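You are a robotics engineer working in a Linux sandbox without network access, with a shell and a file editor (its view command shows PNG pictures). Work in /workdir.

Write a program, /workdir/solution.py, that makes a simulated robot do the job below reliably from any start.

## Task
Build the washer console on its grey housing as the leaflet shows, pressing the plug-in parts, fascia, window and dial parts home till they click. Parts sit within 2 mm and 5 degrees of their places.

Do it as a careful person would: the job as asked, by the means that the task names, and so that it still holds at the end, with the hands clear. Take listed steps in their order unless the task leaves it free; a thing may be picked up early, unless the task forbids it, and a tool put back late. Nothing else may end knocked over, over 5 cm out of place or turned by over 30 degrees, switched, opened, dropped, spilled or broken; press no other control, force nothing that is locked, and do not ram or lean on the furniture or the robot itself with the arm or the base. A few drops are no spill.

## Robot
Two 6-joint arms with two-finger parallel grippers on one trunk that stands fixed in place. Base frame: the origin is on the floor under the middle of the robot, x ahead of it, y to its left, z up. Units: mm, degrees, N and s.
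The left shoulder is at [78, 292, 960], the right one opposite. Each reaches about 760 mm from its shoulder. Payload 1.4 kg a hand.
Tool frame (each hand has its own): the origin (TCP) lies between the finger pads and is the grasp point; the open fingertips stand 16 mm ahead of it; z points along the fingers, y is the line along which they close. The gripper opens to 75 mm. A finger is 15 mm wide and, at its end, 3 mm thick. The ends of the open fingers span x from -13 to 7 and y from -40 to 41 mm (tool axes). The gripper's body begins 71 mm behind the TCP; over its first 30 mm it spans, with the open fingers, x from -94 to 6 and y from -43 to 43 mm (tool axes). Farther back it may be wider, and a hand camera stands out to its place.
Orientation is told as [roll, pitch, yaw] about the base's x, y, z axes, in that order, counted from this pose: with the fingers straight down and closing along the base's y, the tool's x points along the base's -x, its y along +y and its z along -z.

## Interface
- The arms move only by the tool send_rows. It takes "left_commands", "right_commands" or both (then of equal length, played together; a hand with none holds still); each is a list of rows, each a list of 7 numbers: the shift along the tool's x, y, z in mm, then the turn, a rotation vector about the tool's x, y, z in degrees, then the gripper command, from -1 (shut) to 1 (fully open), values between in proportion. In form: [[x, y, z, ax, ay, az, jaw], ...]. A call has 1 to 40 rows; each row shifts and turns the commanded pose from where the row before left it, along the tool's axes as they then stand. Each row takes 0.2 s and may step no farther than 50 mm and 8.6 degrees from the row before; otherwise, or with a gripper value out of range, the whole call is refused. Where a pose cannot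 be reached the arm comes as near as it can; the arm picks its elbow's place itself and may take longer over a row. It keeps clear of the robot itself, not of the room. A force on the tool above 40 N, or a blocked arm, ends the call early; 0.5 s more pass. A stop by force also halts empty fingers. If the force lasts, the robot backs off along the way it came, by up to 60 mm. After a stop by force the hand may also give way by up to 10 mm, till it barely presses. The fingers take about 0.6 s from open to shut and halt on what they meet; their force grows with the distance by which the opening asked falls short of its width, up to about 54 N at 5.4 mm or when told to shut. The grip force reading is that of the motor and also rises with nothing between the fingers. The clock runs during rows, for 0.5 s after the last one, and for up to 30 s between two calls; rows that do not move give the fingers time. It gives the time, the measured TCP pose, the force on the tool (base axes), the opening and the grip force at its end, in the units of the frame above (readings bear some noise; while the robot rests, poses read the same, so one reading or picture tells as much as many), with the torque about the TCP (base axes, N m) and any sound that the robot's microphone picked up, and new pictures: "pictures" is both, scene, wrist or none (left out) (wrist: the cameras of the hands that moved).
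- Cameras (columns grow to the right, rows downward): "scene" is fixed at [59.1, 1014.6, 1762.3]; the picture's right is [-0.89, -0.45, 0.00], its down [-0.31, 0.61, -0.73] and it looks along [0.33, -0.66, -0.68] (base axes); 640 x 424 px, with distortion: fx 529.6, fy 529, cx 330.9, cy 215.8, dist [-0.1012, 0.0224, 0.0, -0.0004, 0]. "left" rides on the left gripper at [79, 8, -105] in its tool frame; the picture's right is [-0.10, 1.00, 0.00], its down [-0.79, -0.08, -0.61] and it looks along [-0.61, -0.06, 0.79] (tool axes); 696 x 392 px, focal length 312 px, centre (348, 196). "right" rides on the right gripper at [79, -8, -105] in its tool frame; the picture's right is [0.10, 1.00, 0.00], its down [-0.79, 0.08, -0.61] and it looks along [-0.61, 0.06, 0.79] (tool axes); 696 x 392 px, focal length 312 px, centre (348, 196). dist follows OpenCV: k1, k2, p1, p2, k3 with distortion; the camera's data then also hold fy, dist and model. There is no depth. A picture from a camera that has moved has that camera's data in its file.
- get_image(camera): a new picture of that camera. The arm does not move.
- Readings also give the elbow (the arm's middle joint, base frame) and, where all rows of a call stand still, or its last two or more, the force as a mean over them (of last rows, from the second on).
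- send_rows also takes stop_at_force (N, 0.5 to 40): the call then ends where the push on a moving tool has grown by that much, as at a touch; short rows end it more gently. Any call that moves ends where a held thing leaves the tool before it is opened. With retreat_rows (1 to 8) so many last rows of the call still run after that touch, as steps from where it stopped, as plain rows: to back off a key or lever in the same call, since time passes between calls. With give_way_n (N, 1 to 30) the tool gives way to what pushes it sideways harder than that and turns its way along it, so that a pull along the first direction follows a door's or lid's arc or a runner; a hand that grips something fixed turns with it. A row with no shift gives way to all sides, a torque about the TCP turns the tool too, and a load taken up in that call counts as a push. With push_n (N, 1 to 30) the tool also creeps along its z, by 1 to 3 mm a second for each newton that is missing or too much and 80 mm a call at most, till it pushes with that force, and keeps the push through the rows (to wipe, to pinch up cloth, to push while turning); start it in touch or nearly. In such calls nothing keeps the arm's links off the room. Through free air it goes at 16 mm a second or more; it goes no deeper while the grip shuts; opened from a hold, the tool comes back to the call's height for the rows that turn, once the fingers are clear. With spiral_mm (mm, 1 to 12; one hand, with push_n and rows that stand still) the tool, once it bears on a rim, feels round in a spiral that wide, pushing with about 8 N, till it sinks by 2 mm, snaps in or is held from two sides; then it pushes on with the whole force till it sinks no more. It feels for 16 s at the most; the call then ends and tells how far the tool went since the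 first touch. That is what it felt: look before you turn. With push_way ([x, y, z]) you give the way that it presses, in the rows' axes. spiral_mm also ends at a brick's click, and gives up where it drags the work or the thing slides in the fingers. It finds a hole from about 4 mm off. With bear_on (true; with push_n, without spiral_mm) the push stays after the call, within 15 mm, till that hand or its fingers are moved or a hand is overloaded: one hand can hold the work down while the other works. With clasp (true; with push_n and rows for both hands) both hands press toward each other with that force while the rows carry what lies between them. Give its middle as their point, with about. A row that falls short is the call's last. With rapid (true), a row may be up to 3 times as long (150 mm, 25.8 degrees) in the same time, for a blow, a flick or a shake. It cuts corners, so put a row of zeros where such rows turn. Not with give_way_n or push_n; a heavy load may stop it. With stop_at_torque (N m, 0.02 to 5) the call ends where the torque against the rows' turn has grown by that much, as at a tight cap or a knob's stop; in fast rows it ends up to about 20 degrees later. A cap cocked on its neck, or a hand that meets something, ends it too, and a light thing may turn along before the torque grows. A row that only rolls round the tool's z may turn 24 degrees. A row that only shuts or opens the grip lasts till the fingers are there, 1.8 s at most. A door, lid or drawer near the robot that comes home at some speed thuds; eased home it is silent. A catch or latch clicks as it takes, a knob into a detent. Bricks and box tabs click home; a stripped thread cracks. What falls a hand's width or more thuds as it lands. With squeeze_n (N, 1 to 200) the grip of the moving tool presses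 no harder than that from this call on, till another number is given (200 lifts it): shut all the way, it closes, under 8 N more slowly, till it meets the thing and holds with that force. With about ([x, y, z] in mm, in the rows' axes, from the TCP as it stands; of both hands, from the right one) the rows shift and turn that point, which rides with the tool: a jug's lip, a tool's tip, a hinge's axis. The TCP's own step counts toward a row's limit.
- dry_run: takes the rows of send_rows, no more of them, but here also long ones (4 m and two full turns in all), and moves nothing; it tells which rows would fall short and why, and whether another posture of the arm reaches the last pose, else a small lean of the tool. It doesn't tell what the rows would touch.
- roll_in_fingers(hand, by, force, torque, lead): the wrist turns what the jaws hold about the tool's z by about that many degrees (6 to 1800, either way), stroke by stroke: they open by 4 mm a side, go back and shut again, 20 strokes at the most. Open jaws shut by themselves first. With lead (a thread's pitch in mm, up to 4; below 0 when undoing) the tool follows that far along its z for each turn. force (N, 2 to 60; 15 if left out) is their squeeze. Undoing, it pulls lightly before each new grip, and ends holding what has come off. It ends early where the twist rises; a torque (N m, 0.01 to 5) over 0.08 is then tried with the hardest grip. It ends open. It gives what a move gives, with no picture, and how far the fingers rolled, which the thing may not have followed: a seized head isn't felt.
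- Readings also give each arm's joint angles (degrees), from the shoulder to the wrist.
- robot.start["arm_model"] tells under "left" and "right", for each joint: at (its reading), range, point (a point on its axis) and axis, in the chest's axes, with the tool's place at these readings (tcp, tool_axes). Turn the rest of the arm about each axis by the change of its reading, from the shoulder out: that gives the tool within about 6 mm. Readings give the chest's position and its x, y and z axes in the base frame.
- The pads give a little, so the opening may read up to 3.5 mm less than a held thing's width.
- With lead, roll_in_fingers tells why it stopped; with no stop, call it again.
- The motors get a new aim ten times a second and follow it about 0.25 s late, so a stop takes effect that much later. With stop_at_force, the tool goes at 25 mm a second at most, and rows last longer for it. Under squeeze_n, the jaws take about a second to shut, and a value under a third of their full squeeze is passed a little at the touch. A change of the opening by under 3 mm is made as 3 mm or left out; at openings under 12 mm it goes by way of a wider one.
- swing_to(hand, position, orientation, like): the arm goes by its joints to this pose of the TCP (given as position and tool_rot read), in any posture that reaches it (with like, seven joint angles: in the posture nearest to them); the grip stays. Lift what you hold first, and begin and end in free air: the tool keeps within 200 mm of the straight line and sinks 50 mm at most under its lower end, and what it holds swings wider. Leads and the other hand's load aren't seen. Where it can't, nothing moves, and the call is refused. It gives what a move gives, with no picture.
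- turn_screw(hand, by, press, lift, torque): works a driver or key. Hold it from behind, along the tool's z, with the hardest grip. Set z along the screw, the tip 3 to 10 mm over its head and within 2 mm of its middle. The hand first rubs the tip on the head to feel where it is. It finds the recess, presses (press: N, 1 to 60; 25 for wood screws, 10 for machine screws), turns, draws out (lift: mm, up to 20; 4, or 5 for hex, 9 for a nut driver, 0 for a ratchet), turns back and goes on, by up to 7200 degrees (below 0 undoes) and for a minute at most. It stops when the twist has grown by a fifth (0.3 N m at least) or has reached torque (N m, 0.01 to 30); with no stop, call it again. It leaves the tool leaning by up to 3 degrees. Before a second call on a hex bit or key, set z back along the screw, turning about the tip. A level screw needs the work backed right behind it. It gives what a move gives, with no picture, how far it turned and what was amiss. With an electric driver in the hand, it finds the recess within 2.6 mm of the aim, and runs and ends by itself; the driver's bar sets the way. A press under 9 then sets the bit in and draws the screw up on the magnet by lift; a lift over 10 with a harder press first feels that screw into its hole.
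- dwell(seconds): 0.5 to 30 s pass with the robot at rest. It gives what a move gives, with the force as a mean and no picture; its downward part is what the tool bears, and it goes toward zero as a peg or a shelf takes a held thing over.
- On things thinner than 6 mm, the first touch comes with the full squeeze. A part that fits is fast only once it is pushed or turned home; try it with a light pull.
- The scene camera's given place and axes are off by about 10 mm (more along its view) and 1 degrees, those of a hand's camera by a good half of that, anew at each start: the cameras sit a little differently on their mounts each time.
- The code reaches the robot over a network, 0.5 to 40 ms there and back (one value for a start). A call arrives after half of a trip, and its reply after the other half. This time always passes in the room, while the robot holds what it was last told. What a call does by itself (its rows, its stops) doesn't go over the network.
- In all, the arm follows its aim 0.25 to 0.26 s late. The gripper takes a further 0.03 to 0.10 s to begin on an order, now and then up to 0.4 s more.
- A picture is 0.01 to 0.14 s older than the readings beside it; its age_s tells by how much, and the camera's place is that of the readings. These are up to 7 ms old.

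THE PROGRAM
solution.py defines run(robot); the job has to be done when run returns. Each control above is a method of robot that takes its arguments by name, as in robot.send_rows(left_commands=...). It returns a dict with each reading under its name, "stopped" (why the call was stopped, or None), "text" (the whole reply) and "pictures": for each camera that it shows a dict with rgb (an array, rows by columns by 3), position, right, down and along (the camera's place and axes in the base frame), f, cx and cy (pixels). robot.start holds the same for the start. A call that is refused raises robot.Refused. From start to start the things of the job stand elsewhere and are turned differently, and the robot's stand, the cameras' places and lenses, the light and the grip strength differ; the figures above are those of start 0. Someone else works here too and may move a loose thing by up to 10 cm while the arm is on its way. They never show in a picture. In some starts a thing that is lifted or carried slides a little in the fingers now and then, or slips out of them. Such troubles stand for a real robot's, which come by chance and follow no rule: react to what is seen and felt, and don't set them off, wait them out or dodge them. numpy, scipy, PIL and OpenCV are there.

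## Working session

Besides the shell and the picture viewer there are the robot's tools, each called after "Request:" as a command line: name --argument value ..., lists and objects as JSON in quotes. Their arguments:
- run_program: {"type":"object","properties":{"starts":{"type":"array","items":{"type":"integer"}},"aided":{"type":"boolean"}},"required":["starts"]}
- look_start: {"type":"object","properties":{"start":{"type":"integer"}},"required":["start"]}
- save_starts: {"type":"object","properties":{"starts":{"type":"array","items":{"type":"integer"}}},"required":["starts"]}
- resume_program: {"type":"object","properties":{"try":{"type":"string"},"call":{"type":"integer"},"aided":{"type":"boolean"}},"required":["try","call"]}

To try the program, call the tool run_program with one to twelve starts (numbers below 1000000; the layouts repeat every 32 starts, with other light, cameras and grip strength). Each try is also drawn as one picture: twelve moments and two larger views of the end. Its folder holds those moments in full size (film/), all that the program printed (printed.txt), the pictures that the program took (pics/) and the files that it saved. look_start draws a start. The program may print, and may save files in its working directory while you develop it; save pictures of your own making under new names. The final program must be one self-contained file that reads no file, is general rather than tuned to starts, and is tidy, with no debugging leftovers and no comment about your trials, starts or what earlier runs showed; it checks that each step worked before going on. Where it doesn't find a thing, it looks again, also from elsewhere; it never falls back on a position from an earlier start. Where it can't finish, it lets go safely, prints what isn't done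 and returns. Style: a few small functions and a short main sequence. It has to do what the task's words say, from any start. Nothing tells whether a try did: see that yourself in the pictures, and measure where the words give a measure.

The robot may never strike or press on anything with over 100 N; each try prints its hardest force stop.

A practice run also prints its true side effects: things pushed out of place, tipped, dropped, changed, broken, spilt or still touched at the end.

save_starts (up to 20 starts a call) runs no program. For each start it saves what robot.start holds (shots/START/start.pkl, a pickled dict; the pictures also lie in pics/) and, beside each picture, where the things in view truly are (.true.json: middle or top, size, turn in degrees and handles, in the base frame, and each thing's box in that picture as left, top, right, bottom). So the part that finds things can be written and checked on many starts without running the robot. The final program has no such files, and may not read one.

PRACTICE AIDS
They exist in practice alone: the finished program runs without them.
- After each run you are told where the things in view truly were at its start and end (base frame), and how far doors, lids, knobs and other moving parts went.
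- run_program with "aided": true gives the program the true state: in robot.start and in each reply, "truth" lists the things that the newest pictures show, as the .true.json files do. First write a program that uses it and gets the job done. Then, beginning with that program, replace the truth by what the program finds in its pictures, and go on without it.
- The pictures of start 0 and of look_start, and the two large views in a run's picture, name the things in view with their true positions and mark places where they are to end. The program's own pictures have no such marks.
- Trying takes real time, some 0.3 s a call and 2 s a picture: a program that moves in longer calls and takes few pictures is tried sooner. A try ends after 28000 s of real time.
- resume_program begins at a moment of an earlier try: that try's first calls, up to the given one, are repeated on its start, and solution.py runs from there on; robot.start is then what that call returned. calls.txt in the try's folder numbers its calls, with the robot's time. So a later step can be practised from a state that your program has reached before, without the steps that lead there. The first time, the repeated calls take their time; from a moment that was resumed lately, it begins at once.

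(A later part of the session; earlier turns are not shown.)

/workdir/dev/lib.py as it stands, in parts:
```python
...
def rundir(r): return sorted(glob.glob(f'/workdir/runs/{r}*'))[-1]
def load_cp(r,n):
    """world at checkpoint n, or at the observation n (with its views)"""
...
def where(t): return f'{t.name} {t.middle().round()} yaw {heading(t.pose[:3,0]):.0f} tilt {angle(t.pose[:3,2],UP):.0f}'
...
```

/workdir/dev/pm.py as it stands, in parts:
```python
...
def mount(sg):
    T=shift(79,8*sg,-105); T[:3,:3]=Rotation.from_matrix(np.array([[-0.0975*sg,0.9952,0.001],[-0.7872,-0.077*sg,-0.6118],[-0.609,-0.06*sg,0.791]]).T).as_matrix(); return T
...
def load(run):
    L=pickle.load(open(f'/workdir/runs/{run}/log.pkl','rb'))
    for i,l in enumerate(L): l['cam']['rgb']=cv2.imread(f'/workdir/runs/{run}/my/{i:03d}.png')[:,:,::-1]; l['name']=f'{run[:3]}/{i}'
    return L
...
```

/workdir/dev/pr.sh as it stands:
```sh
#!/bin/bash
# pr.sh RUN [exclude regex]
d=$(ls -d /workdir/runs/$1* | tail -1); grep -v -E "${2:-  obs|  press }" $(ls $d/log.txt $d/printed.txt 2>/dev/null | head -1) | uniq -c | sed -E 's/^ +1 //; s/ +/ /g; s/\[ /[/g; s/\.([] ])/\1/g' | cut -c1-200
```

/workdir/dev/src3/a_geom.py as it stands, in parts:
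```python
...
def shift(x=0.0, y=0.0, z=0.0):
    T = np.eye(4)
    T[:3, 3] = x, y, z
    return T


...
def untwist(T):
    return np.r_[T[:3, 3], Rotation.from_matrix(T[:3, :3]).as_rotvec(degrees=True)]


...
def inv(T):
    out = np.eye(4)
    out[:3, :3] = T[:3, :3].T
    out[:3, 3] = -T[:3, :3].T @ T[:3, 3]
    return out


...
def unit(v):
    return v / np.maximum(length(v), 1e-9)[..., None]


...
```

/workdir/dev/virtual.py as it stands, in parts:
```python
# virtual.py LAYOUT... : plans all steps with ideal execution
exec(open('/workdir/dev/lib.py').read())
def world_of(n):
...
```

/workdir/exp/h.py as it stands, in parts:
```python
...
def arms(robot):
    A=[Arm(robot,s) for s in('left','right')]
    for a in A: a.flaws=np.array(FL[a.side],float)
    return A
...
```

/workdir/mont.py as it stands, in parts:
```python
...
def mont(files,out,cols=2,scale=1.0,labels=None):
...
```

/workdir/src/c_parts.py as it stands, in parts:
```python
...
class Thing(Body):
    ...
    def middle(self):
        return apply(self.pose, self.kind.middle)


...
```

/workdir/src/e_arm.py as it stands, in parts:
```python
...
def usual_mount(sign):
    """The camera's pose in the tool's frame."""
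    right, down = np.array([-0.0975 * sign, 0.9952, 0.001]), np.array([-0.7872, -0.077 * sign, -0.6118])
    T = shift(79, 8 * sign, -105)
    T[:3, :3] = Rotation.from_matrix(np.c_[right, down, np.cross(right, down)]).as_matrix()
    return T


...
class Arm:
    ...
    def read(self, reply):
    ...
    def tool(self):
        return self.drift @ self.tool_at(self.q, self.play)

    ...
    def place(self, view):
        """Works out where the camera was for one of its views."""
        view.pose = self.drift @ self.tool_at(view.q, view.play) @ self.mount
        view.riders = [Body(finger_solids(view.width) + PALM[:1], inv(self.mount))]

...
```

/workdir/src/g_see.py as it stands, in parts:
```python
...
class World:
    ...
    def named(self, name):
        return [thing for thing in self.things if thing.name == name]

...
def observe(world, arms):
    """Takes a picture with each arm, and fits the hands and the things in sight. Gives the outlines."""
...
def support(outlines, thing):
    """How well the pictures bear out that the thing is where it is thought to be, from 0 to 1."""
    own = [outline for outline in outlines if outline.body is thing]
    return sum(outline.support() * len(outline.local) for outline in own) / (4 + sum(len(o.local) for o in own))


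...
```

Request:
run_program --starts '[112,113,114,115]'

```text
start 112: the program ran to its end; ended at 3373 s after 1502 calls; force stops 0; side effects: none; picture: runs/053_start112/film.png
truly, at the start (base frame, mm): console housing middle [406.0, 110.0, 749.0], turned -88.0 degrees; circuit board middle [323.0, 103.0, 763.0], turned -92.0 degrees; key frame middle [574.0, 435.0, 746.0], turned -1.0 degrees; red push key middle [254.0, 10.0, 755.0], turned 78.0 degrees; blue push key middle [334.0, 321.0, 755.0], turned 117.0 degrees; grey push key middle [227.0, 326.0, 755.0], turned 113.0 degrees; grey push key middle [312.0, 393.0, 755.0], turned -40.0 degrees; grey push key middle [389.0, -211.0, 755.0], turned -132.0 degrees; green push key middle [568.0, 164.0, 755.0], turned -81.0 degrees; light ring middle [581.0, 18.0, 751.0], turned 70.0 degrees; console fascia middle [497.0, 112.0, 756.0], turned -93.0 degrees; relay middle [450.0, 491.0, 747.0], turned -91.0 degrees; relay middle [542.0, 364.0, 747.0], turned 134.0 degrees; film capacitor middle [254.0, 144.0, 745.0], turned -150.0 degrees; buzzer middle [589.0, 309.0, 748.0], turned 111.0 degrees; time display middle [260.0, 443.0, 746.0], turned 42.0 degrees
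truly, at the end (base frame, mm): console housing middle [407.0, 110.0, 749.0], turned -89.0 degrees; red push key middle [394.0, 226.0, 768.0], turned 148.0 degrees; blue push key middle [394.0, 204.0, 768.0], turned 94.0 degrees; grey push key middle [394.0, 183.0, 768.0], turned 3.0 degrees; grey push key middle [395.0, 163.0, 768.0], turned -119.0 degrees; grey push key middle [395.0, 141.0, 768.0], turned -150.0 degrees; green push key middle [396.0, 120.0, 768.0], turned -125.0 degrees; console fascia middle [407.0, 110.0, 761.0], turned -89.0 degrees; time display middle [408.0, 64.0, 764.0], turned -89.0 degrees; display window middle [408.0, 64.0, 779.0], turned -89.0 degrees; dial bezel middle [409.0, 0.0, 779.0], turned 147.0 degrees; programme grip middle [409.0, 0.0, 794.0], turned 113.0 degrees; centre cap middle [409.0, 0.0, 805.0], turned -26.0 degrees; plug-in parts holder middle [420.0, 362.0, 746.0], turned -90.0 degrees
cpu 638 real 2533 mem 633; 358 the capacitor has moved; 913 a pose is out of reach; 1245 the window does not go in; 1318 the window lies in its seat but has not clicked; poke window True

start 113: the program ran to its end; ended at 728 s after 300 calls; force stops 0; side effects: none; picture: runs/053_start113/film.png
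truly, at the start (base frame, mm): console housing middle [449.0, -22.0, 749.0], turned -92.0 degrees; circuit board middle [338.0, -49.0, 763.0], turned -93.0 degrees; key frame middle [608.0, 334.0, 746.0], turned 78.0 degrees; red push key middle [287.0, -236.0, 755.0], turned -131.0 degrees; blue push key middle [243.0, -233.0, 755.0], turned 147.0 degrees; grey push key middle [376.0, 287.0, 755.0], turned -80.0 degrees; grey push key middle [274.0, -93.0, 755.0], turned -34.0 degrees; grey push key middle [452.0, -409.0, 755.0], turned 95.0 degrees; green push key middle [390.0, 166.0, 755.0], turned -109.0 degrees; light ring middle [593.0, -211.0, 751.0], turned -143.0 degrees; console fascia middle [596.0, 24.0, 756.0], turned 91.0 degrees; relay middle [298.0, 323.0, 747.0], turned 65.0 degrees; relay middle [532.0, 51.0, 747.0], turned -17.0 degrees; film capacitor middle [535.0, -112.0, 745.0], turned 2.0 degrees; buzzer middle [547.0, 238.0, 748.0], turned -163.0 degrees; time display middle [319.0, 141.0, 746.0], turned 12.0 degrees
truly, at the end (base frame, mm): console housing middle [449.0, -22.0, 749.0], turned -91.0 degrees; circuit board middle [449.0, -22.0, 759.0], turned -91.0 degrees; key frame middle [520.0, 368.0, 751.0], turned -63.0 degrees; red push key middle [287.0, -236.0, 755.0], turned -131.0 degrees; blue push key middle [243.0, -233.0, 755.0], turned 147.0 degrees; grey push key middle [376.0, 287.0, 755.0], turned -80.0 degrees; grey push key middle [274.0, -93.0, 755.0], turned -34.0 degrees; grey push key middle [452.0, -409.0, 755.0], turned 95.0 degrees; green push key middle [390.0, 166.0, 755.0], turned -109.0 degrees; light ring middle [593.0, -211.0, 751.0], turned -143.0 degrees; console fascia middle [596.0, 24.0, 756.0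], turned 91.0 degrees; relay middle [298.0, 323.0, 747.0], turned 65.0 degrees; relay middle [532.0, 51.0, 747.0], turned -17.0 degrees; film capacitor middle [535.0, -112.0, 745.0], turned 2.0 degrees; buzzer middle [547.0, 238.0, 748.0], turned -163.0 degrees; time display middle [319.0, 141.0, 746.0], turned 12.0 degrees
Stopped: the key frame can't be found. Not built in: key frame, relay, relay, capacitor, buzzer, display, rotor, light ring, red key, blue key, grey key, grey key, grey key, green key, fascia, window, bezel, knob, cap.
cpu 178 real 567 mem 692; 191 stopped in row 9 (left hand): the held thing left the tool; the commanded pose is now the measured one; 192 the key frame has slipped out

start 114: the program ran to its end; ended at 2976 s after 1325 calls; force stops 0; side effects: wb bezel is still touched; picture: runs/053_start114/film.png
truly, at the start (base frame, mm): console housing middle [443.0, -132.0, 749.0], turned -89.0 degrees; circuit board middle [343.0, -163.0, 763.0], turned -95.0 degrees; key frame middle [417.0, 259.0, 746.0], turned -173.0 degrees; red push key middle [252.0, -121.0, 755.0], turned 162.0 degrees; blue push key middle [323.0, 149.0, 755.0], turned -154.0 degrees; grey push key middle [325.0, 35.0, 755.0], turned -174.0 degrees; grey push key middle [247.0, -290.0, 755.0], turned -3.0 degrees; grey push key middle [359.0, -345.0, 755.0], turned 21.0 degrees; green push key middle [612.0, -125.0, 755.0], turned -52.0 degrees; light ring middle [573.0, -382.0, 751.0], turned 84.0 degrees; console fascia middle [523.0, -133.0, 756.0], turned -90.0 degrees; relay middle [604.0, -13.0, 747.0], turned 50.0 degrees; relay middle [628.0, 121.0, 747.0], turned 74.0 degrees; film capacitor middle [700.0, 144.0, 745.0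], turned -138.0 degrees; buzzer middle [364.0, 211.0, 748.0], turned 54.0 degrees; time display middle [534.0, 57.0, 746.0], turned 68.0 degrees
truly, at the end (base frame, mm): console housing middle [447.0, -136.0, 749.0], turned -89.0 degrees; circuit board middle [447.0, -136.0, 759.0], turned -89.0 degrees; red push key middle [433.0, -19.0, 768.0], turned -64.0 degrees; blue push key middle [433.0, -40.0, 768.0], turned 75.0 degrees; grey push key middle [434.0, -82.0, 768.0], turned 157.0 degrees; grey push key middle [434.0, -61.0, 768.0], turned -61.0 degrees; grey push key middle [435.0, -103.0, 768.0], turned 36.0 degrees; green push key middle [435.0, -124.0, 768.0], turned -6.0 degrees; light ring middle [450.0, -245.0, 761.0], turned -66.0 degrees; console fascia middle [447.0, -136.0, 761.0], turned -89.0 degrees; time display middle [448.0, -182.0, 764.0], turned -89.0 degrees; selector rotor middle [450.0, -246.0, 772.0], turned -176.0 degrees; display window middle [448.0, -182.0, 779.0], turned 91.0 degrees; dial bezel middle [450.0, -248.0, 815.0], turned -33.0 degrees; programme grip middle [629.0, -302.0, 749.0], turned 17.0 degrees; centre cap middle [592.0, -528.0, 745.0], turned -57.0 degrees
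Stopped: the bezel does not go in. Not built in: bezel, knob, cap.
cpu 561 real 2261 mem 643; 1294 the bezel does not go in; 1297 the bezel does not go in; 1299 the bezel does not go in; 1301 the bezel does not go in; 1303 the bezel does not go in; 1305 the bezel does not go in; 1307 the bezel does not go in; 1309 the bezel does not go in; 1311 the bezel does not go in; 1313 the bezel does not go in; 1315 the bezel does not go in; 1317 the bezel does not go in; 1319 the bezel does not go in; 1321 the bezel does not go in

start 115: the program ran to its end; ended at 2792 s after 1217 calls; force stops 0; side effects: none; picture: runs/053_start115/film.png
truly, at the start (base frame, mm): console housing middle [449.0, -29.0, 749.0], turned -86.0 degrees; circuit board middle [365.0, -50.0, 763.0], turned -90.0 degrees; key frame middle [570.0, 266.0, 746.0], turned -99.0 degrees; red push key middle [272.0, 11.0, 755.0], turned -113.0 degrees; blue push key middle [337.0, 114.0, 755.0], turned 153.0 degrees; grey push key middle [377.0, 193.0, 755.0], turned -160.0 degrees; grey push key middle [318.0, -219.0, 755.0], turned -172.0 degrees; grey push key middle [321.0, -253.0, 755.0], turned -7.0 degrees; green push key middle [333.0, 202.0, 755.0], turned -113.0 degrees; light ring middle [370.0, -268.0, 751.0], turned 80.0 degrees; console fascia middle [558.0, -57.0, 756.0], turned -90.0 degrees; relay middle [560.0, 163.0, 747.0], turned 133.0 degrees; relay middle [296.0, -28.0, 747.0], turned -15.0 degrees; film capacitor middle [353.0, 254.0, 745.0], turned -35.0 degrees; buzzer middle [577.0, 116.0, 748.0], turned -89.0 degrees; time display middle [391.0, 359.0, 746.0], turned 28.0 degrees
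truly, at the end (base frame, mm): console housing middle [454.0, -30.0, 749.0], turned -86.0 degrees; red push key middle [435.0, 85.0, 768.0], turned -52.0 degrees; blue push key middle [437.0, 64.0, 768.0], turned -9.0 degrees; grey push key middle [441.0, 1.0, 768.0], turned 112.0 degrees; grey push key middle [438.0, 43.0, 768.0], turned 161.0 degrees; grey push key middle [439.0, 22.0, 768.0], turned 131.0 degrees; green push key middle [442.0, -20.0, 768.0], turned -80.0 degrees; light ring middle [461.0, -139.0, 761.0], turned 80.0 degrees; console fascia middle [454.0, -30.0, 761.0], turned -86.0 degrees; time display middle [457.0, -76.0, 764.0], turned -87.0 degrees; display window middle [457.0, -76.0, 779.0], turned 94.0 degrees; dial bezel middle [461.0, -140.0, 779.0], turned -57.0 degrees; programme grip middle [461.0, -140.0, 794.0], turned 141.0 degrees; centre cap middle [461.0, -140.0, 805.0], turned 22.0 degrees; trim holder middle [487.0, -313.0, 746.0], turned -82.0 degrees; plug-in parts holder middle [470.0, 212.0, 746.0], turned -90.0 degrees
cpu 502 real 2059 mem 623;
```

```bash
cd /workdir; dev/pr.sh 053_start113 | grep -v "clear way" | awk '$1>140' | cut -c1-170; echo; dev/pr.sh 053_start114 | grep -v "clear way" | awk '$1>1170 && $1<1302' | cut -c1-190
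```

```text
 144 there edges 0.71 share 0.93 moved [0.2 -0.3 0 ]
 150 there edges 0.60 share 0.89 moved [0.1 0.1 0 ]
 153 shut 21.70
 155 taken w 21.70 in hand [0.7 -0.1 -0 -0.1 0.1 -0 ]
 159 guess 0.56 [0 -0 -0 -0.1 0 -0 ]
 159 load [0.1 -0 0.1 -0.2 -0.2 -0 ] sup 0.55 base 0.00 w 21.70
 175 found key frame [500 462 746] yaw -60 tilt 0 moved 0.3 0 best 0.59
 175 MOVE key frame left w 22 cost 0.0 final leans 0 0
 179 there edges 0.69 share 0.91 moved [0.3 -0.2 -0 ]
 185 there edges 0.64 share 0.85 moved [-0.1 0.3 0 ]
 187 shut 21.30
 189 taken w 21.30 in hand [-0.6 -0.1 -1.7 0.2 0.3 0.1]
 191 # stopped in row 9 (left hand): the held thing left the tool; the commanded pose is now the measured one
 191 TROUBLE stopped in row 9 (left hand): the held thing left the tool; the commanded pose is now the measured one
 192 TROUBLE the key frame has slipped out
 195 recovered
 276 SWEEP 18
 298 recovered

1176 # snap 
1177 PRESS True
1180 CHECKPOINT DONE window cpu 505 real 1985 mem 643
1191 found bezel [321 -487 745] yaw 0 tilt 0 moved 3.5 0 best 0.44
1191 MOVE bezel right w 45 cost 0.0 final leans 0 0
1195 there edges 0.69 share 0.83 moved [-0.2 -0.5 0 ]
1201 there edges 0.66 share 0.74 moved [-0.2 -0.5 0 ]
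1205 shut 44.30
1207 taken w 44.30 in hand [0.3 0.1 -0.6 1 -0.1 0.2]
1212 watcher [-206.3 122.5 121.1]
1214 guess 0.58 [0 -0 0 0 -0.2 -0 ]
1214 load [0.3 -0 -0.7 0.6 0.6 0 ] sup 0.58 base 0.66 w 44.30
1221 lined [0.4 0.1 0.2 0.2 -0.4 0.1]
1224 misfit is_in_mouth [1.9 6.1] [-1.8 -0.7 6 -0.3 0.3 -0 ]
1227 guess 0.52 [0.1 -0.1 0.3 0 -0.3 -0.1]
1227 load [0.2 0 -0.4 0.8 -0.9 0 ] sup 0.52 base 0.61 w 44.20
1230 lined [-0.6 0.5 -0.1 -0.7 0.4 0.1]
1233 misfit is_in_mouth [1.2 6.3] [-0.4 1.2 6.2 0.2 0.2 0.1]
1236 guess 0.55 [-0 0 -0 -0 0.1 0 ]
1236 load [-0 -0 0 -0.3 -0.3 -0 ] sup 0.54 base 0.62 w 44.20
1240 lined [-0.3 -0.1 0.1 -0.3 -0.1 0 ]
1243 misfit is_in_mouth [1.7 6.5] [-0.4 1.6 6.3 -0.4 0.6 0.2]
1246 guess 0.55 [-0 0 -0 -0 0 -0.1]
1246 load [0 -0.1 -0 -0 -0.4 0.1] sup 0.55 base 0.61 w 44.20
1253 lined [0.9 -1.2 -1.2 -0.1 -0.3 0.1]
1256 misfit is_in_mouth [3 6.3] [-2.9 -0.9 6 -0.6 1 0.1]
1259 guess 0.53 [0 0 -0 0.1 -0.1 0 ]
1259 load [0.1 -0 -0.2 0.4 -0.5 -0 ] sup 0.53 base 0.61 w 44.20
1269 lined [-0.5 0.3 -0.2 -0.2 0.4 -0 ]
1272 misfit is_in_mouth [3.3 6.3] [-3.1 0.9 6.1 0 0.7 -0.1]
1275 guess 0.54 [-0 -0 0 -0.1 0.2 0 ]
1275 load [0 -0 -0 -0.3 0.1 -0.1] sup 0.55 base 0.63 w 44.20
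1290 lined [0.4 0.2 0.2 0.3 -0.2 0.2]
1293 misfit is_in_mouth [1.2 6.1] [1.2 -0 6.1 0 -0 0.3]
1294 TROUBLE the bezel does not go in
1297 put aside bezel
1297 recovered
1297 TROUBLE the bezel does not go in
1299 put aside bezel
1299 recovered
1299 TROUBLE the bezel does not go in
1301 put aside bezel
1301 recovered
1301 TROUBLE the bezel does not go in
```

```bash
cd /workdir; export OMP_NUM_THREADS=1; dev/pr.sh 053_start114 "XXXX" | grep  -A8 "1294 TROUBLE" | cut -c1-220; dev/pr.sh 053_start114 "XXXX" | awk '$1>=1297 && $1<1300' | cut -c1-220;  python3 dev/zoomthing.py 053_start114 bezel 3 45 4.5 1221lx 1224lx 1224l 1243lx 1293lx 1293rx
```

```text
1294 TROUBLE the bezel does not go in
1297 put aside bezel
1297 TROUBLE no clear way for the left arm [312 -231 859] [240 514 920] [449 -247 830] route route none none
1297 TROUBLE no clear way for the right arm [450 -248 830] [332 -374 785] [312 -231 859] route route route route
1297 recovered
1297 TROUBLE the bezel does not go in
1299 put aside bezel
1299 TROUBLE no clear way for the left arm [312 -231 859] [240 514 920] [450 -248 830] route route none none
1299 TROUBLE no clear way for the right arm [450 -248 830] [332 -374 785] [312 -231 859] route route route route
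1297 put aside bezel
1297 TROUBLE no clear way for the left arm [312 -231 859] [240 514 920] [449 -247 830] route route none none
1297 TROUBLE no clear way for the right arm [450 -248 830] [332 -374 785] [312 -231 859] route route route route
1297 recovered
1297 TROUBLE the bezel does not go in
1299 put aside bezel
1299 TROUBLE no clear way for the left arm [312 -231 859] [240 514 920] [450 -248 830] route route none none
1299 TROUBLE no clear way for the right arm [450 -248 830] [332 -374 785] [312 -231 859] route route route route
1299 recovered
1299 TROUBLE the bezel does not go in
```

View /workdir/v/a.png

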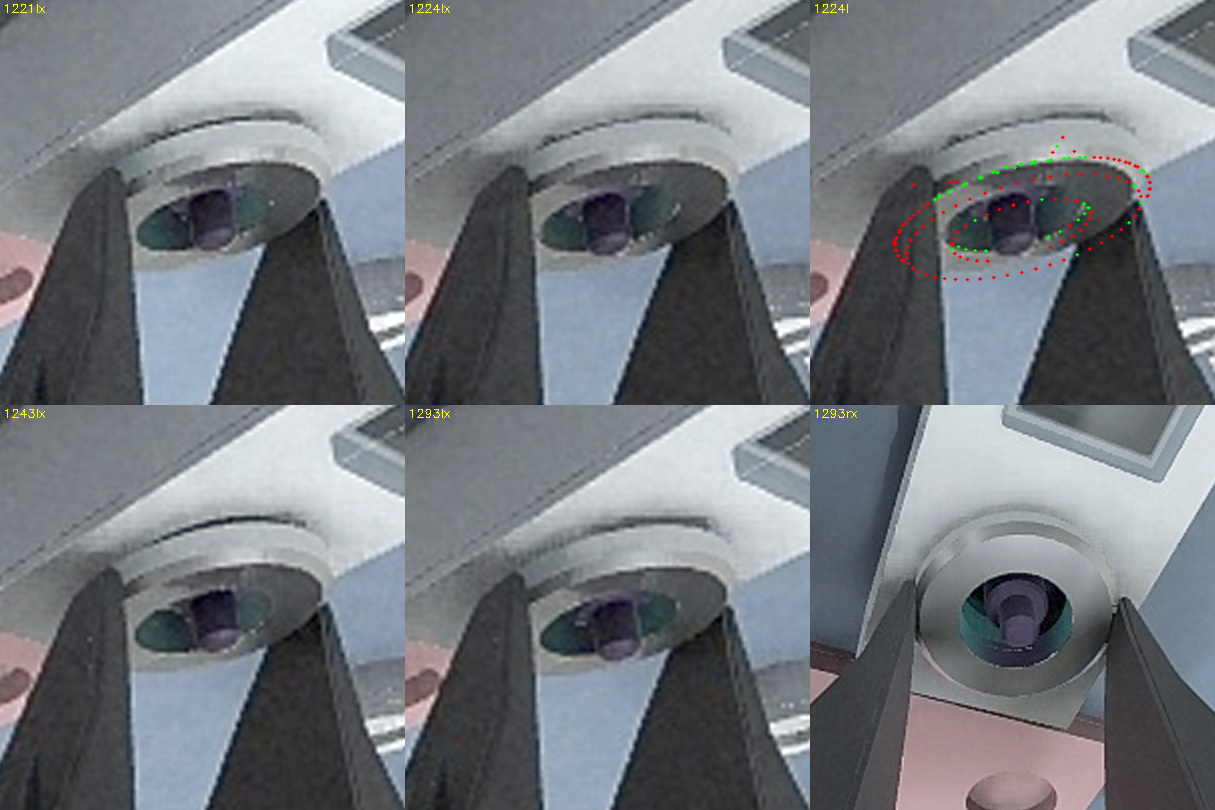

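```bash
cd /workdir; export OMP_NUM_THREADS=1; cat dev/crop.py; dev/pr.sh 053_start114 "XXXX" | awk '$1>=1183 && $1<1228' | cut -c1-220; python3 -c "
import cv2,numpy as np
d='runs/053_start114/my/'
cv2.imwrite('v/a.png',np.vstack([cv2.imread(d+'1223.jpg'),cv2.imread(d+'1224.jpg')]))"
```

```text
import sys,glob,cv2; sys.path.insert(0,'/workdir'); from mont import mont
run=sorted(glob.glob(f'/workdir/runs/{sys.argv[1]}*'))[0]; cols=int(sys.argv[2]); W=int(sys.argv[3]); S=float(sys.argv[4]); ims=[];labs=[]
for n in sys.argv[5:]:
    f=f'{run}/my/{int(n):04d}.jpg'; im=cv2.imread(f); h=min(W*3//4,784); y0=max(0,min(784-h,320-h//2)); ims.append(im[y0:y0+h,max(0,696-W//2):696+W//2]); labs.append(n)
mont(ims,'/workdir/v/a.png',cols,S,labs)
1184 obs r drift [1.2 -1.3 3.2 0 -0.1 -0 ]
1188 obs r drift [-1.5 1.3 3.1 -0 -0.3 0.1]
1191 obs r drift [0.8 0.8 1.1 -0.1 -0.1 0.1]
1191 found bezel [321 -487 745] yaw 0 tilt 0 moved 3.5 0 best 0.44
1191 MOVE bezel right w 45 cost 0.0 final leans 0 0
1195 obs r drift [-0.4 1.4 3.5 -0.3 -0.4 -0.1]
1195 there edges 0.69 share 0.83 moved [-0.2 -0.5 0 ]
1201 obs r drift [-0.9 1.8 3.8 -0.4 -0.5 -0.2]
1201 there edges 0.66 share 0.74 moved [-0.2 -0.5 0 ]
1205 shut 44.30
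1207 obs r drift [-0.6 1.7 3.2 -0.4 -0.3 -0.2] sup 0.70
1207 taken w 44.30 in hand [0.3 0.1 -0.6 1 -0.1 0.2]
1212 watcher [-206.3 122.5 121.1]
1214 obs r drift [0.7 -0.2 0.3 0.1 0.1 0 ] sup 0.58 l drift [-1.7 -0.3 -0.8 -0.2 -0.4 0.2]
1214 guess 0.58 [0 -0 0 0 -0.2 -0 ]
1214 load [0.3 -0 -0.7 0.6 0.6 0 ] sup 0.58 base 0.66 w 44.30
1218 obs r drift [1 -0.3 0.1 0.2 0.2 -0 ] sup 0.53 l drift [-1.7 -0.4 -0.9 -0.2 -0.4 0.2]
1221 obs r drift [0.9 -0.6 0 0.1 0.2 -0 ] sup 0.52 l drift [-1.6 -0.3 -0.7 -0.2 -0.4 0.3]
1221 lined [0.4 0.1 0.2 0.2 -0.4 0.1]
1224 obs r drift [1.3 -0.3 -0.4 0.1 0.3 0 ] sup 0.53 l drift [-1.7 -0.4 -0.7 -0.2 -0.4 0.2]
1224 misfit is_in_mouth [1.9 6.1] [-1.8 -0.7 6 -0.3 0.3 -0 ]
1227 obs r drift [0.4 -0.6 -0 0.1 0.2 0.1] sup 0.52 l drift [-1.6 -0 -1 -0.3 -0.4 0.2]
1227 guess 0.52 [0.1 -0.1 0.3 0 -0.3 -0.1]
1227 load [0.2 0 -0.4 0.8 -0.9 0 ] sup 0.52 base 0.61 w 44.20
```

View /workdir/v/a.png

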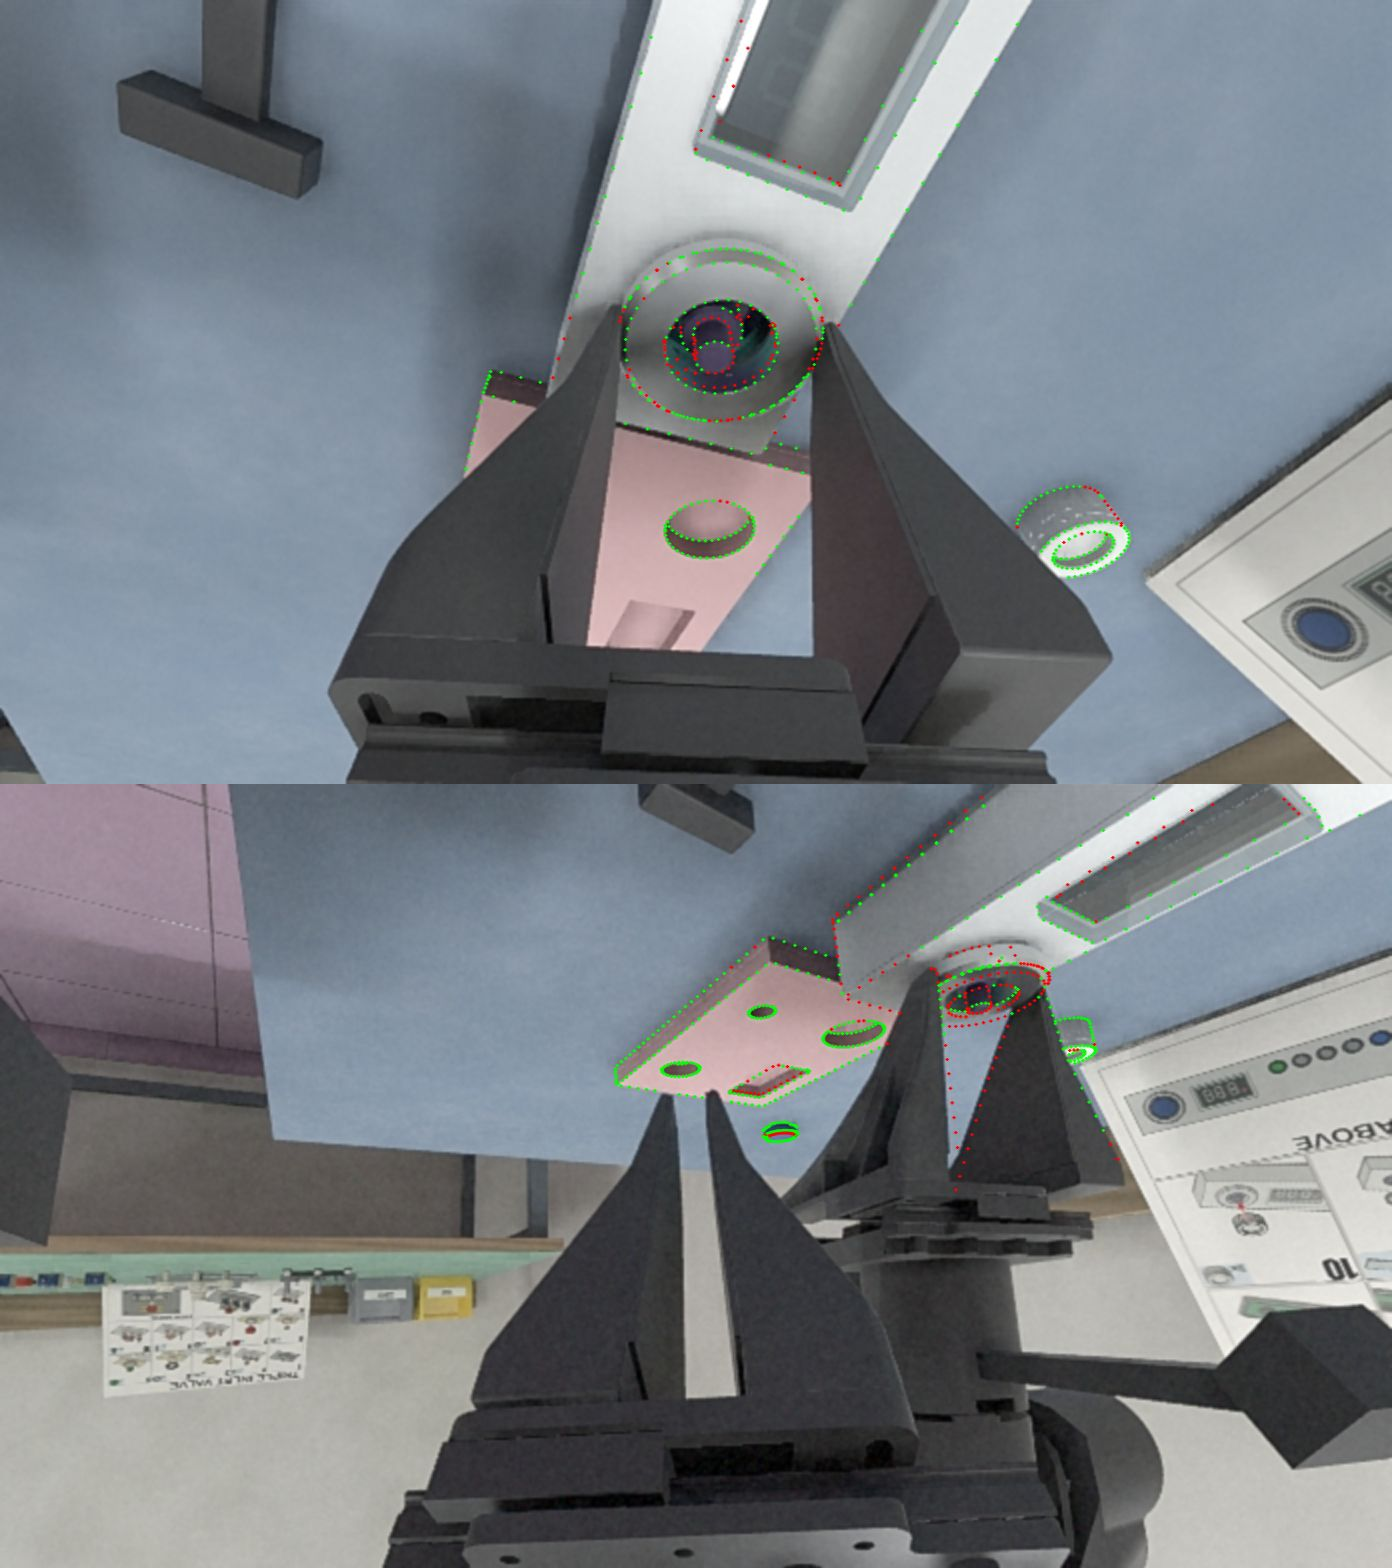

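```bash
cd /workdir; export OMP_NUM_THREADS=1; cat >> dev/lib.py <<'EOF'
def replay(run,n):
    """world at observation n, with arm.look giving the recorded views"""
    w=load_cp(run,n); st=pickle.load(open(f'{rundir(run)}/my/{n:04d}.pkl','rb')); eyes=[w.arms[s=='right'] for s,*_ in st['views']]
    for a in eyes:
        v=a.view; v.q,v.play,v.width=a.q,a.play,a.width
        a.look=(lambda a:lambda:(a.place(a.view),a.view)[1])(a)
    return w,eyes
EOF
cat > /tmp/t.py <<'EOF'
exec(open('/workdir/dev/lib.py').read())
for d in (0,2,4,6,8):
    w,eyes=replay('053_start114',1224); a=eyes[0]; part=a.held
    if not d: print([ (x.side,(x.mount[:3,3]-usual_mount(x.sign)[:3,3]),untwist(inv(usual_mount(x.sign))@x.mount)[3:],x.view.focal) for x in eyes])
    ray=unit(part.middle()-a.view.pose[:3,3]); a.drift=shift(*ray*d)@a.drift; part.pose=a.tool()@a.in_hand
    for k in range(2):
        o=observe(w,eyes); place=w.named('fascia')[0].pose@shift(110,0,30)
        print(d,untwist(inv(place)@part.pose)[:3],[(x.view.arm.side[0],getattr(x.body,'name','hand'),len(x.local),round(x.support(),2)) for x in o if len(x.local)>15])
EOF
python3 /tmp/t.py; dev/pr.sh 053_start114 | grep -E "MOVE|load|taken" | cut -c1-120 | head -90
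```

```text
[('right', array([-2.88, -4.31,  2.19]), array([-0.25, -0.18,  0.37]), array([312.3, 312.3])), ('left', array([-1.13,  0.72, -4.36]), array([ 0.04,  0.13, -0.1 ]), array([312.3, 312.3]))]
0 [-1.12  1.52  6.01] [('r', 'dial tray', 91, 0.81), ('r', 'fascia', 37, 0.75), ('r', 'knob', 104, 0.75), ('r', 'rotor', 56, 0.25), ('r', 'bezel', 208, 0.62), ('r', 'window', 44, 0.66), ('l', 'dial tray', 264, 0.76), ('l', 'fascia', 56, 0.56), ('l', 'housing', 26, 0.48), ('l', 'knob', 55, 0.8), ('l', 'cap', 118, 0.68), ('l', 'rotor', 24, 0.2), ('l', 'bezel', 127, 0.39), ('l', 'window', 60, 0.75), ('l', 'hand', 47, 0.44)]
0 [-1.13  1.52  6.02] [('r', 'dial tray', 91, 0.81), ('r', 'fascia', 37, 0.75), ('r', 'knob', 104, 0.75), ('r', 'rotor', 56, 0.25), ('r', 'bezel', 208, 0.62), ('r', 'window', 43, 0.66), ('l', 'dial tray', 264, 0.76), ('l', 'fascia', 56, 0.56), ('l', 'housing', 26, 0.49), ('l', 'knob', 55, 0.8), ('l', 'cap', 118, 0.68), ('l', 'rotor', 24, 0.2), ('l', 'bezel', 127, 0.39), ('l', 'window', 60, 0.75), ('l', 'hand', 47, 0.44)]
2 [-1.1   1.51  5.97] [('r', 'dial tray', 91, 0.81), ('r', 'fascia', 37, 0.75), ('r', 'knob', 104, 0.75), ('r', 'rotor', 55, 0.25), ('r', 'bezel', 208, 0.62), ('r', 'window', 45, 0.65), ('l', 'dial tray', 264, 0.76), ('l', 'fascia', 54, 0.58), ('l', 'housing', 26, 0.48), ('l', 'knob', 55, 0.8), ('l', 'cap', 118, 0.68), ('l', 'rotor', 23, 0.21), ('l', 'bezel', 127, 0.39), ('l', 'window', 60, 0.75), ('l', 'hand', 47, 0.45)]
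2 [-1.14  1.51  6.02] [('r', 'dial tray', 91, 0.81), ('r', 'fascia', 37, 0.75), ('r', 'knob', 104, 0.75), ('r', 'rotor', 56, 0.25), ('r', 'bezel', 208, 0.62), ('r', 'window', 44, 0.66), ('l', 'dial tray', 264, 0.76), ('l', 'fascia', 56, 0.56), ('l', 'housing', 26, 0.49), ('l', 'knob', 55, 0.8), ('l', 'cap', 118, 0.68), ('l', 'rotor', 24, 0.2), ('l', 'bezel', 128, 0.39), ('l', 'window', 60, 0.74), ('l', 'hand', 47, 0.44)]
4 [0.7  3.36 2.44] [('r', 'dial tray', 91, 0.73), ('r', 'fascia', 40, 0.7), ('r', 'knob', 104, 0.76), ('r', 'rotor', 60, 0.25), ('r', 'bezel', 209, 0.63), ('r', 'window', 48, 0.65), ('l', 'dial tray', 264, 0.76), ('l', 'fascia', 58, 0.52), ('l', 'housing', 26, 0.49), ('l', 'knob', 54, 0.8), ('l', 'cap', 118, 0.68), ('l', 'rotor', 26, 0.42), ('l', 'bezel', 130, 0.63), ('l', 'window', 60, 0.76), ('l', 'hand', 48, 0.57)]
4 [1.03 3.45 2.35] [('r', 'dial tray', 91, 0.76), ('r', 'fascia', 44, 0.71), ('r', 'knob', 104, 0.76), ('r', 'rotor', 59, 0.25), ('r', 'bezel', 211, 0.64), ('r', 'window', 34, 0.58), ('l', 'dial tray', 264, 0.75), ('l', 'fascia', 60, 0.51), ('l', 'housing', 27, 0.48), ('l', 'knob', 54, 0.81), ('l', 'cap', 118, 0.68), ('l', 'rotor', 33, 0.39), ('l', 'bezel', 136, 0.62), ('l', 'window', 46, 0.72), ('l', 'hand', 48, 0.56)]
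6 [0.82 3.36 2.43] [('r', 'dial tray', 91, 0.73), ('r', 'fascia', 43, 0.69), ('r', 'knob', 104, 0.76), ('r', 'rotor', 60, 0.26), ('r', 'bezel', 207, 0.64), ('r', 'window', 35, 0.57), ('l', 'dial tray', 263, 0.76), ('l', 'fascia', 59, 0.52), ('l', 'housing', 27, 0.49), ('l', 'knob', 54, 0.8), ('l', 'cap', 118, 0.68), ('l', 'rotor', 30, 0.43), ('l', 'bezel', 136, 0.62), ('l', 'window', 47, 0.72), ('l', 'hand', 48, 0.57)]
6 [1.06 3.45 2.37] [('r', 'dial tray', 91, 0.76), ('r', 'fascia', 44, 0.72), ('r', 'knob', 104, 0.76), ('r', 'rotor', 59, 0.25), ('r', 'bezel', 211, 0.64), ('r', 'window', 34, 0.58), ('l', 'dial tray', 264, 0.75), ('l', 'fascia', 60, 0.51), ('l', 'housing', 27, 0.48), ('l', 'knob', 54, 0.81), ('l', 'cap', 118, 0.68), ('l', 'rotor', 33, 0.39), ('l', 'bezel', 135, 0.63), ('l', 'window', 46, 0.69), ('l', 'hand', 48, 0.56)]
8 [0.79 3.35 2.43] [('r', 'dial tray', 91, 0.72), ('r', 'fascia', 42, 0.69), ('r', 'knob', 104, 0.76), ('r', 'rotor', 60, 0.26), ('r', 'bezel', 206, 0.64), ('r', 'window', 36, 0.58), ('l', 'dial tray', 263, 0.76), ('l', 'fascia', 59, 0.52), ('l', 'housing', 27, 0.49), ('l', 'knob', 54, 0.8), ('l', 'cap', 118, 0.68), ('l', 'rotor', 30, 0.43), ('l', 'bezel', 135, 0.63), ('l', 'window', 49, 0.73), ('l', 'hand', 48, 0.57)]
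8 [1.03 3.44 2.38] [('r', 'dial tray', 91, 0.75), ('r', 'fascia', 44, 0.72), ('r', 'knob', 104, 0.76), ('r', 'rotor', 59, 0.25), ('r', 'bezel', 211, 0.64), ('r', 'window', 34, 0.58), ('l', 'dial tray', 264, 0.75), ('l', 'fascia', 60, 0.51), ('l', 'housing', 27, 0.49), ('l', 'knob', 54, 0.81), ('l', 'cap', 118, 0.68), ('l', 'rotor', 33, 0.39), ('l', 'bezel', 136, 0.62), ('l', 'window', 46, 0.69), ('l', 'hand', 48, 0.56)]
 80 MOVE board right w 18 cost 0.0 final leans 1 0
 97 taken w 17.50 in hand [0.7 0.1 -0.3 0.1 0.1 0.1]
 103 load [0 0.1 0 0.2 -0.1 -0 ] sup 0.58 base 0.55 w 17.50
 139 MOVE key frame left w 22 cost 0.1 final leans 15 15
 154 taken w 21.50 in hand [-1 -0 0.8 0.4 -0.1 -0.3]
 160 load [0 -0.1 -0.2 -0.5 0.2 0.2] sup 0.74 base 0.68 w 21.50
 188 MOVE relay left w 19 cost 0.3 via [385 32] tilt 90 leans 35 35
 208 taken w 18.20 in hand [-1.2 -0.1 0.1 -0.1 -1.3 -0.3]
 212 load [4.8 0.1 0.3 0 -20.8 0.2] sup 0.46 base 0.66 w 18.20
 228 MOVE relay left w 19 cost 0.5 final leans 35 55
 243 taken w 18.00 in hand [0.4 0 1.4 0 1.2 0.2]
 249 load [-0.5 -0 0.7 0.1 0.4 0 ] sup 0.70 base 0.66 w 18.00
 275 MOVE relay left w 19 cost 0.2 via [500 290] tilt 90 leans 30 30
 292 taken w 18.20 in hand [0.3 -0 1.1 -0.3 -0.2 0.1]
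 295 load [0 0 -0.1 0.1 0.3 0 ] sup 0.42 base 0.00 w 18.20
 311 MOVE relay left w 19 cost 0.5 final leans 35 55
 325 taken w 18.10 in hand [-1 0.1 -0 -0.2 1.8 -0 ]
 331 load [-0 -0.1 -0.1 0 -1.2 0.1] sup 0.62 base 0.68 w 18.10
 360 MOVE capacitor left w 18 cost 2.4 via [368 36] tilt 0 leans 51 40
 378 taken w 17.00 in hand [0.6 0 0.9 -0.1 -0.8 -0 ]
 381 load [-0.2 -0.1 -0.5 -0 3 0.1] sup 0.79 base 0.51 w 17.00
 397 MOVE capacitor right w 18 cost 0.0 final leans 5 5
 416 taken w 17.20 in hand [-1.4 -0.1 -1 -0.2 -1.2 -0.1]
 422 load [0.1 -0 -0.5 -0 0.5 0.1] sup 0.53 base 0.60 w 17.20
 449 MOVE buzzer left w 14 cost 4.9 via [376 293] tilt 90 leans 54 35
 463 taken w 12.70 in hand [-0.3 -0.1 -0.6 0.3 1 -0.6]
 467 load [2.3 0.1 -0.4 -0.2 -8.7 0 ] sup 0.47 base 0.00 w 12.70
 484 MOVE buzzer left w 14 cost 0.5 final leans 35 55
 501 taken w 12.80 in hand [-0.1 0.1 0 -0.1 0.1 0.2]
 509 load [4.9 0.3 3.5 -0.5 1.6 0 ] sup 0.50 base 0.67 w 12.80
 519 load [1 0 0.1 -0.1 1.5 0.2] sup 0.37 base 0.64 w 12.80
 529 load [0 -0 -0 -0 0.1 0 ] sup 0.44 base 0.63 w 12.70
 551 load [0.2 0.1 0.2 -0.1 -0.5 0.1] sup 0.40 base 0.66 w 12.70
 580 MOVE display left w 50 cost 0.2 via [380 39] tilt 22 leans 18 18
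 596 taken w 49.00 in hand [0.1 -0.1 0.5 -0.3 -0.5 -0.2]
 599 load [0.1 0 -0.3 -0 0.3 0 ] sup 0.56 base 0.71 w 49.00
 615 MOVE display right w 24 cost 1.9 final leans 22 0
 632 taken w 23.20 in hand [0.2 0.1 0.2 -0.1 0.2 -0.2]
 638 load [-0.1 0.1 0.3 0.5 -0.5 0.1] sup 0.55 base 0.60 w 23.20
 668 MOVE rotor right w 14 cost 0.1 via [320 -389] tilt 38 leans 17 52
 683 taken w 12.80 in hand [-0.6 -0.1 0.1 0.1 -0.6 0.9]
 686 load [-0.5 -0 0.4 0 1.2 -0.1] sup 0.53 base 0.00 w 12.70
 702 MOVE rotor right w 14 cost 0.1 final leans 23 15
 717 taken w 12.70 in hand [-0.5 0 0.3 0.2 -0.5 -0.2]
 723 load [-0 0.1 -0.1 0.2 0.4 -0.1] sup 0.44 base 0.67 w 12.70
 749 MOVE light ring right w 41 cost 0.1 final leans 5 5
 767 taken w 40.80 in hand [-0.7 -0 1.1 0.1 -2.2 0 ]
 774 load [-0.6 0 1.1 0.2 2 0 ] sup 0.44 base 0.60 w 40.80
 801 MOVE red key right w 14 cost 0.0 final leans 5 5
 818 taken w 12.80 in hand [-0.2 0 -0.4 0.5 -1.5 -0 ]
 825 load [-0 0.1 -0.2 0.1 0.3 0 ] sup 0.61 base 0.46 w 12.80
 853 MOVE blue key left w 14 cost 0.0 final leans 0 0
 868 taken w 12.80 in hand [0.5 -0.1 -0.1 0.7 -1.5 0 ]
 874 load [0.3 0.1 -0.6 -0.2 0.1 0 ] sup 0.62 base 0.55 w 12.70
 907 MOVE grey key right w 14 cost 0.0 final leans 5 5
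 922 taken w 13.00 in hand [-0.4 0.2 0.5 -1 -2.1 0 ]
 928 load [-0.4 -0.2 0.2 0 0.5 -0 ] sup 0.67 base 0.47 w 12.80
 953 MOVE grey key right w 14 cost 0.0 final leans 0 0
 969 taken w 12.70 in hand [-0.1 -0 -1.6 -0 -1.5 0 ]
 975 load [0.2 0 -0.3 -0.1 -0.3 -0 ] sup 0.59 base 0.52 w 12.70
 999 MOVE grey key right w 14 cost 0.0 final leans 0 0
1014 taken w 12.80 in hand [0.2 0 0.5 -0.1 -1.3 -0.2]
1020 load [0.1 -0 -0.2 -0 -0 -0 ] sup 0.65 base 0.55 w 12.80
1043 MOVE green key right w 14 cost 0.1 final leans 30 30
1057 taken w 12.80 in hand [0.4 0.1 -0.5 -0 -2.7 -0.2]
1063 load [-0.2 0 -1.3 -0.1 2.1 0 ] sup 0.43 base 0.64 w 12.80
1085 MOVE fascia right w 60 cost 0.1 final leans 10 10
1101 taken w 59.80 in hand [0 0.1 1.2 -0.7 -0.2 0.2]
1107 load [0.2 0.1 -0.2 0.7 0.1 -0.1] sup 0.72 base 0.33 w 59.80
1138 MOVE window right w 34 cost 0.2 final leans 1 0
1156 taken w 33.20 in hand [-0.3 -0 0.4 -0.8 -0.3 -0.1]
1163 load [0.1 -0 0.6 -0.3 -0.9 -0.2] sup 0.56 base 0.77 w 33.20
1191 MOVE bezel right w 45 cost 0.0 final leans 0 0
1207 taken w 44.30 in hand [0.3 0.1 -0.6 1 -0.1 0.2]
1214 load [0.3 -0 -0.7 0.6 0.6 0 ] sup 0.58 base 0.66 w 44.30
1227 load [0.2 0 -0.4 0.8 -0.9 0 ] sup 0.52 base 0.61 w 44.20
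1236 load [-0 -0 0 -0.3 -0.3 -0 ] sup 0.54 base 0.62 w 44.20
1246 load [0 -0.1 -0 -0 -0.4 0.1] sup 0.55 base 0.61 w 44.20
1259 load [0.1 -0 -0.2 0.4 -0.5 -0 ] sup 0.53 base 0.61 w 44.20
1275 load [0 -0 -0 -0.3 0.1 -0.1] sup 0.55 base 0.63 w 44.20
```

```bash
cd /workdir; export OMP_NUM_THREADS=1; ls runs/053_start113/my | grep pkl | tr '\n' ' '; cat > /tmp/t.py <<'EOF'
exec(open('/workdir/dev/lib.py').read())
ns=[int(f[-8:-4]) for f in sorted(glob.glob('/workdir/runs/053_start113/my/*.pkl')) if 195<int(f[-8:-4])][:6]
ims=[cv2.imread(f'/workdir/runs/053_start113/my/{n:04d}.jpg') for n in ns]
mont(ims,'/workdir/v/a.png',2,0.55,[str(n) for n in ns])
w=load_cp('053_start113',ns[0]); print(where(w.named('key frame')[0]))
EOF
python3 /tmp/t.py
```

```text
0065.pkl 0069.pkl 0072.pkl 0075.pkl 0078.pkl 0081.pkl 0085.pkl 0091.pkl 0097.pkl 0103.pkl 0107.pkl 0110.pkl 0115.pkl 0121.pkl 0125.pkl 0128.pkl 0133.pkl 0137.pkl 0140.pkl 0144.pkl 0150.pkl 0155.pkl 0159.pkl 0161.pkl 0168.pkl 0172.pkl 0175.pkl 0179.pkl 0185.pkl 0189.pkl 0198.pkl 0202.pkl 0205.pkl 0208.pkl 0211.pkl 0214.pkl 0219.pkl 0222.pkl 0225.pkl 0228.pkl 0231.pkl 0235.pkl 0238.pkl 0241.pkl 0244.pkl 0249.pkl 0252.pkl 0255.pkl 0258.pkl 0261.pkl 0265.pkl 0269.pkl 0272.pkl 0276.pkl 0279.pkl 0283.pkl 0286.pkl 0289.pkl 0293.pkl 0296.pkl key frame [523. 313. 761.] yaw 110 tilt 0
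```

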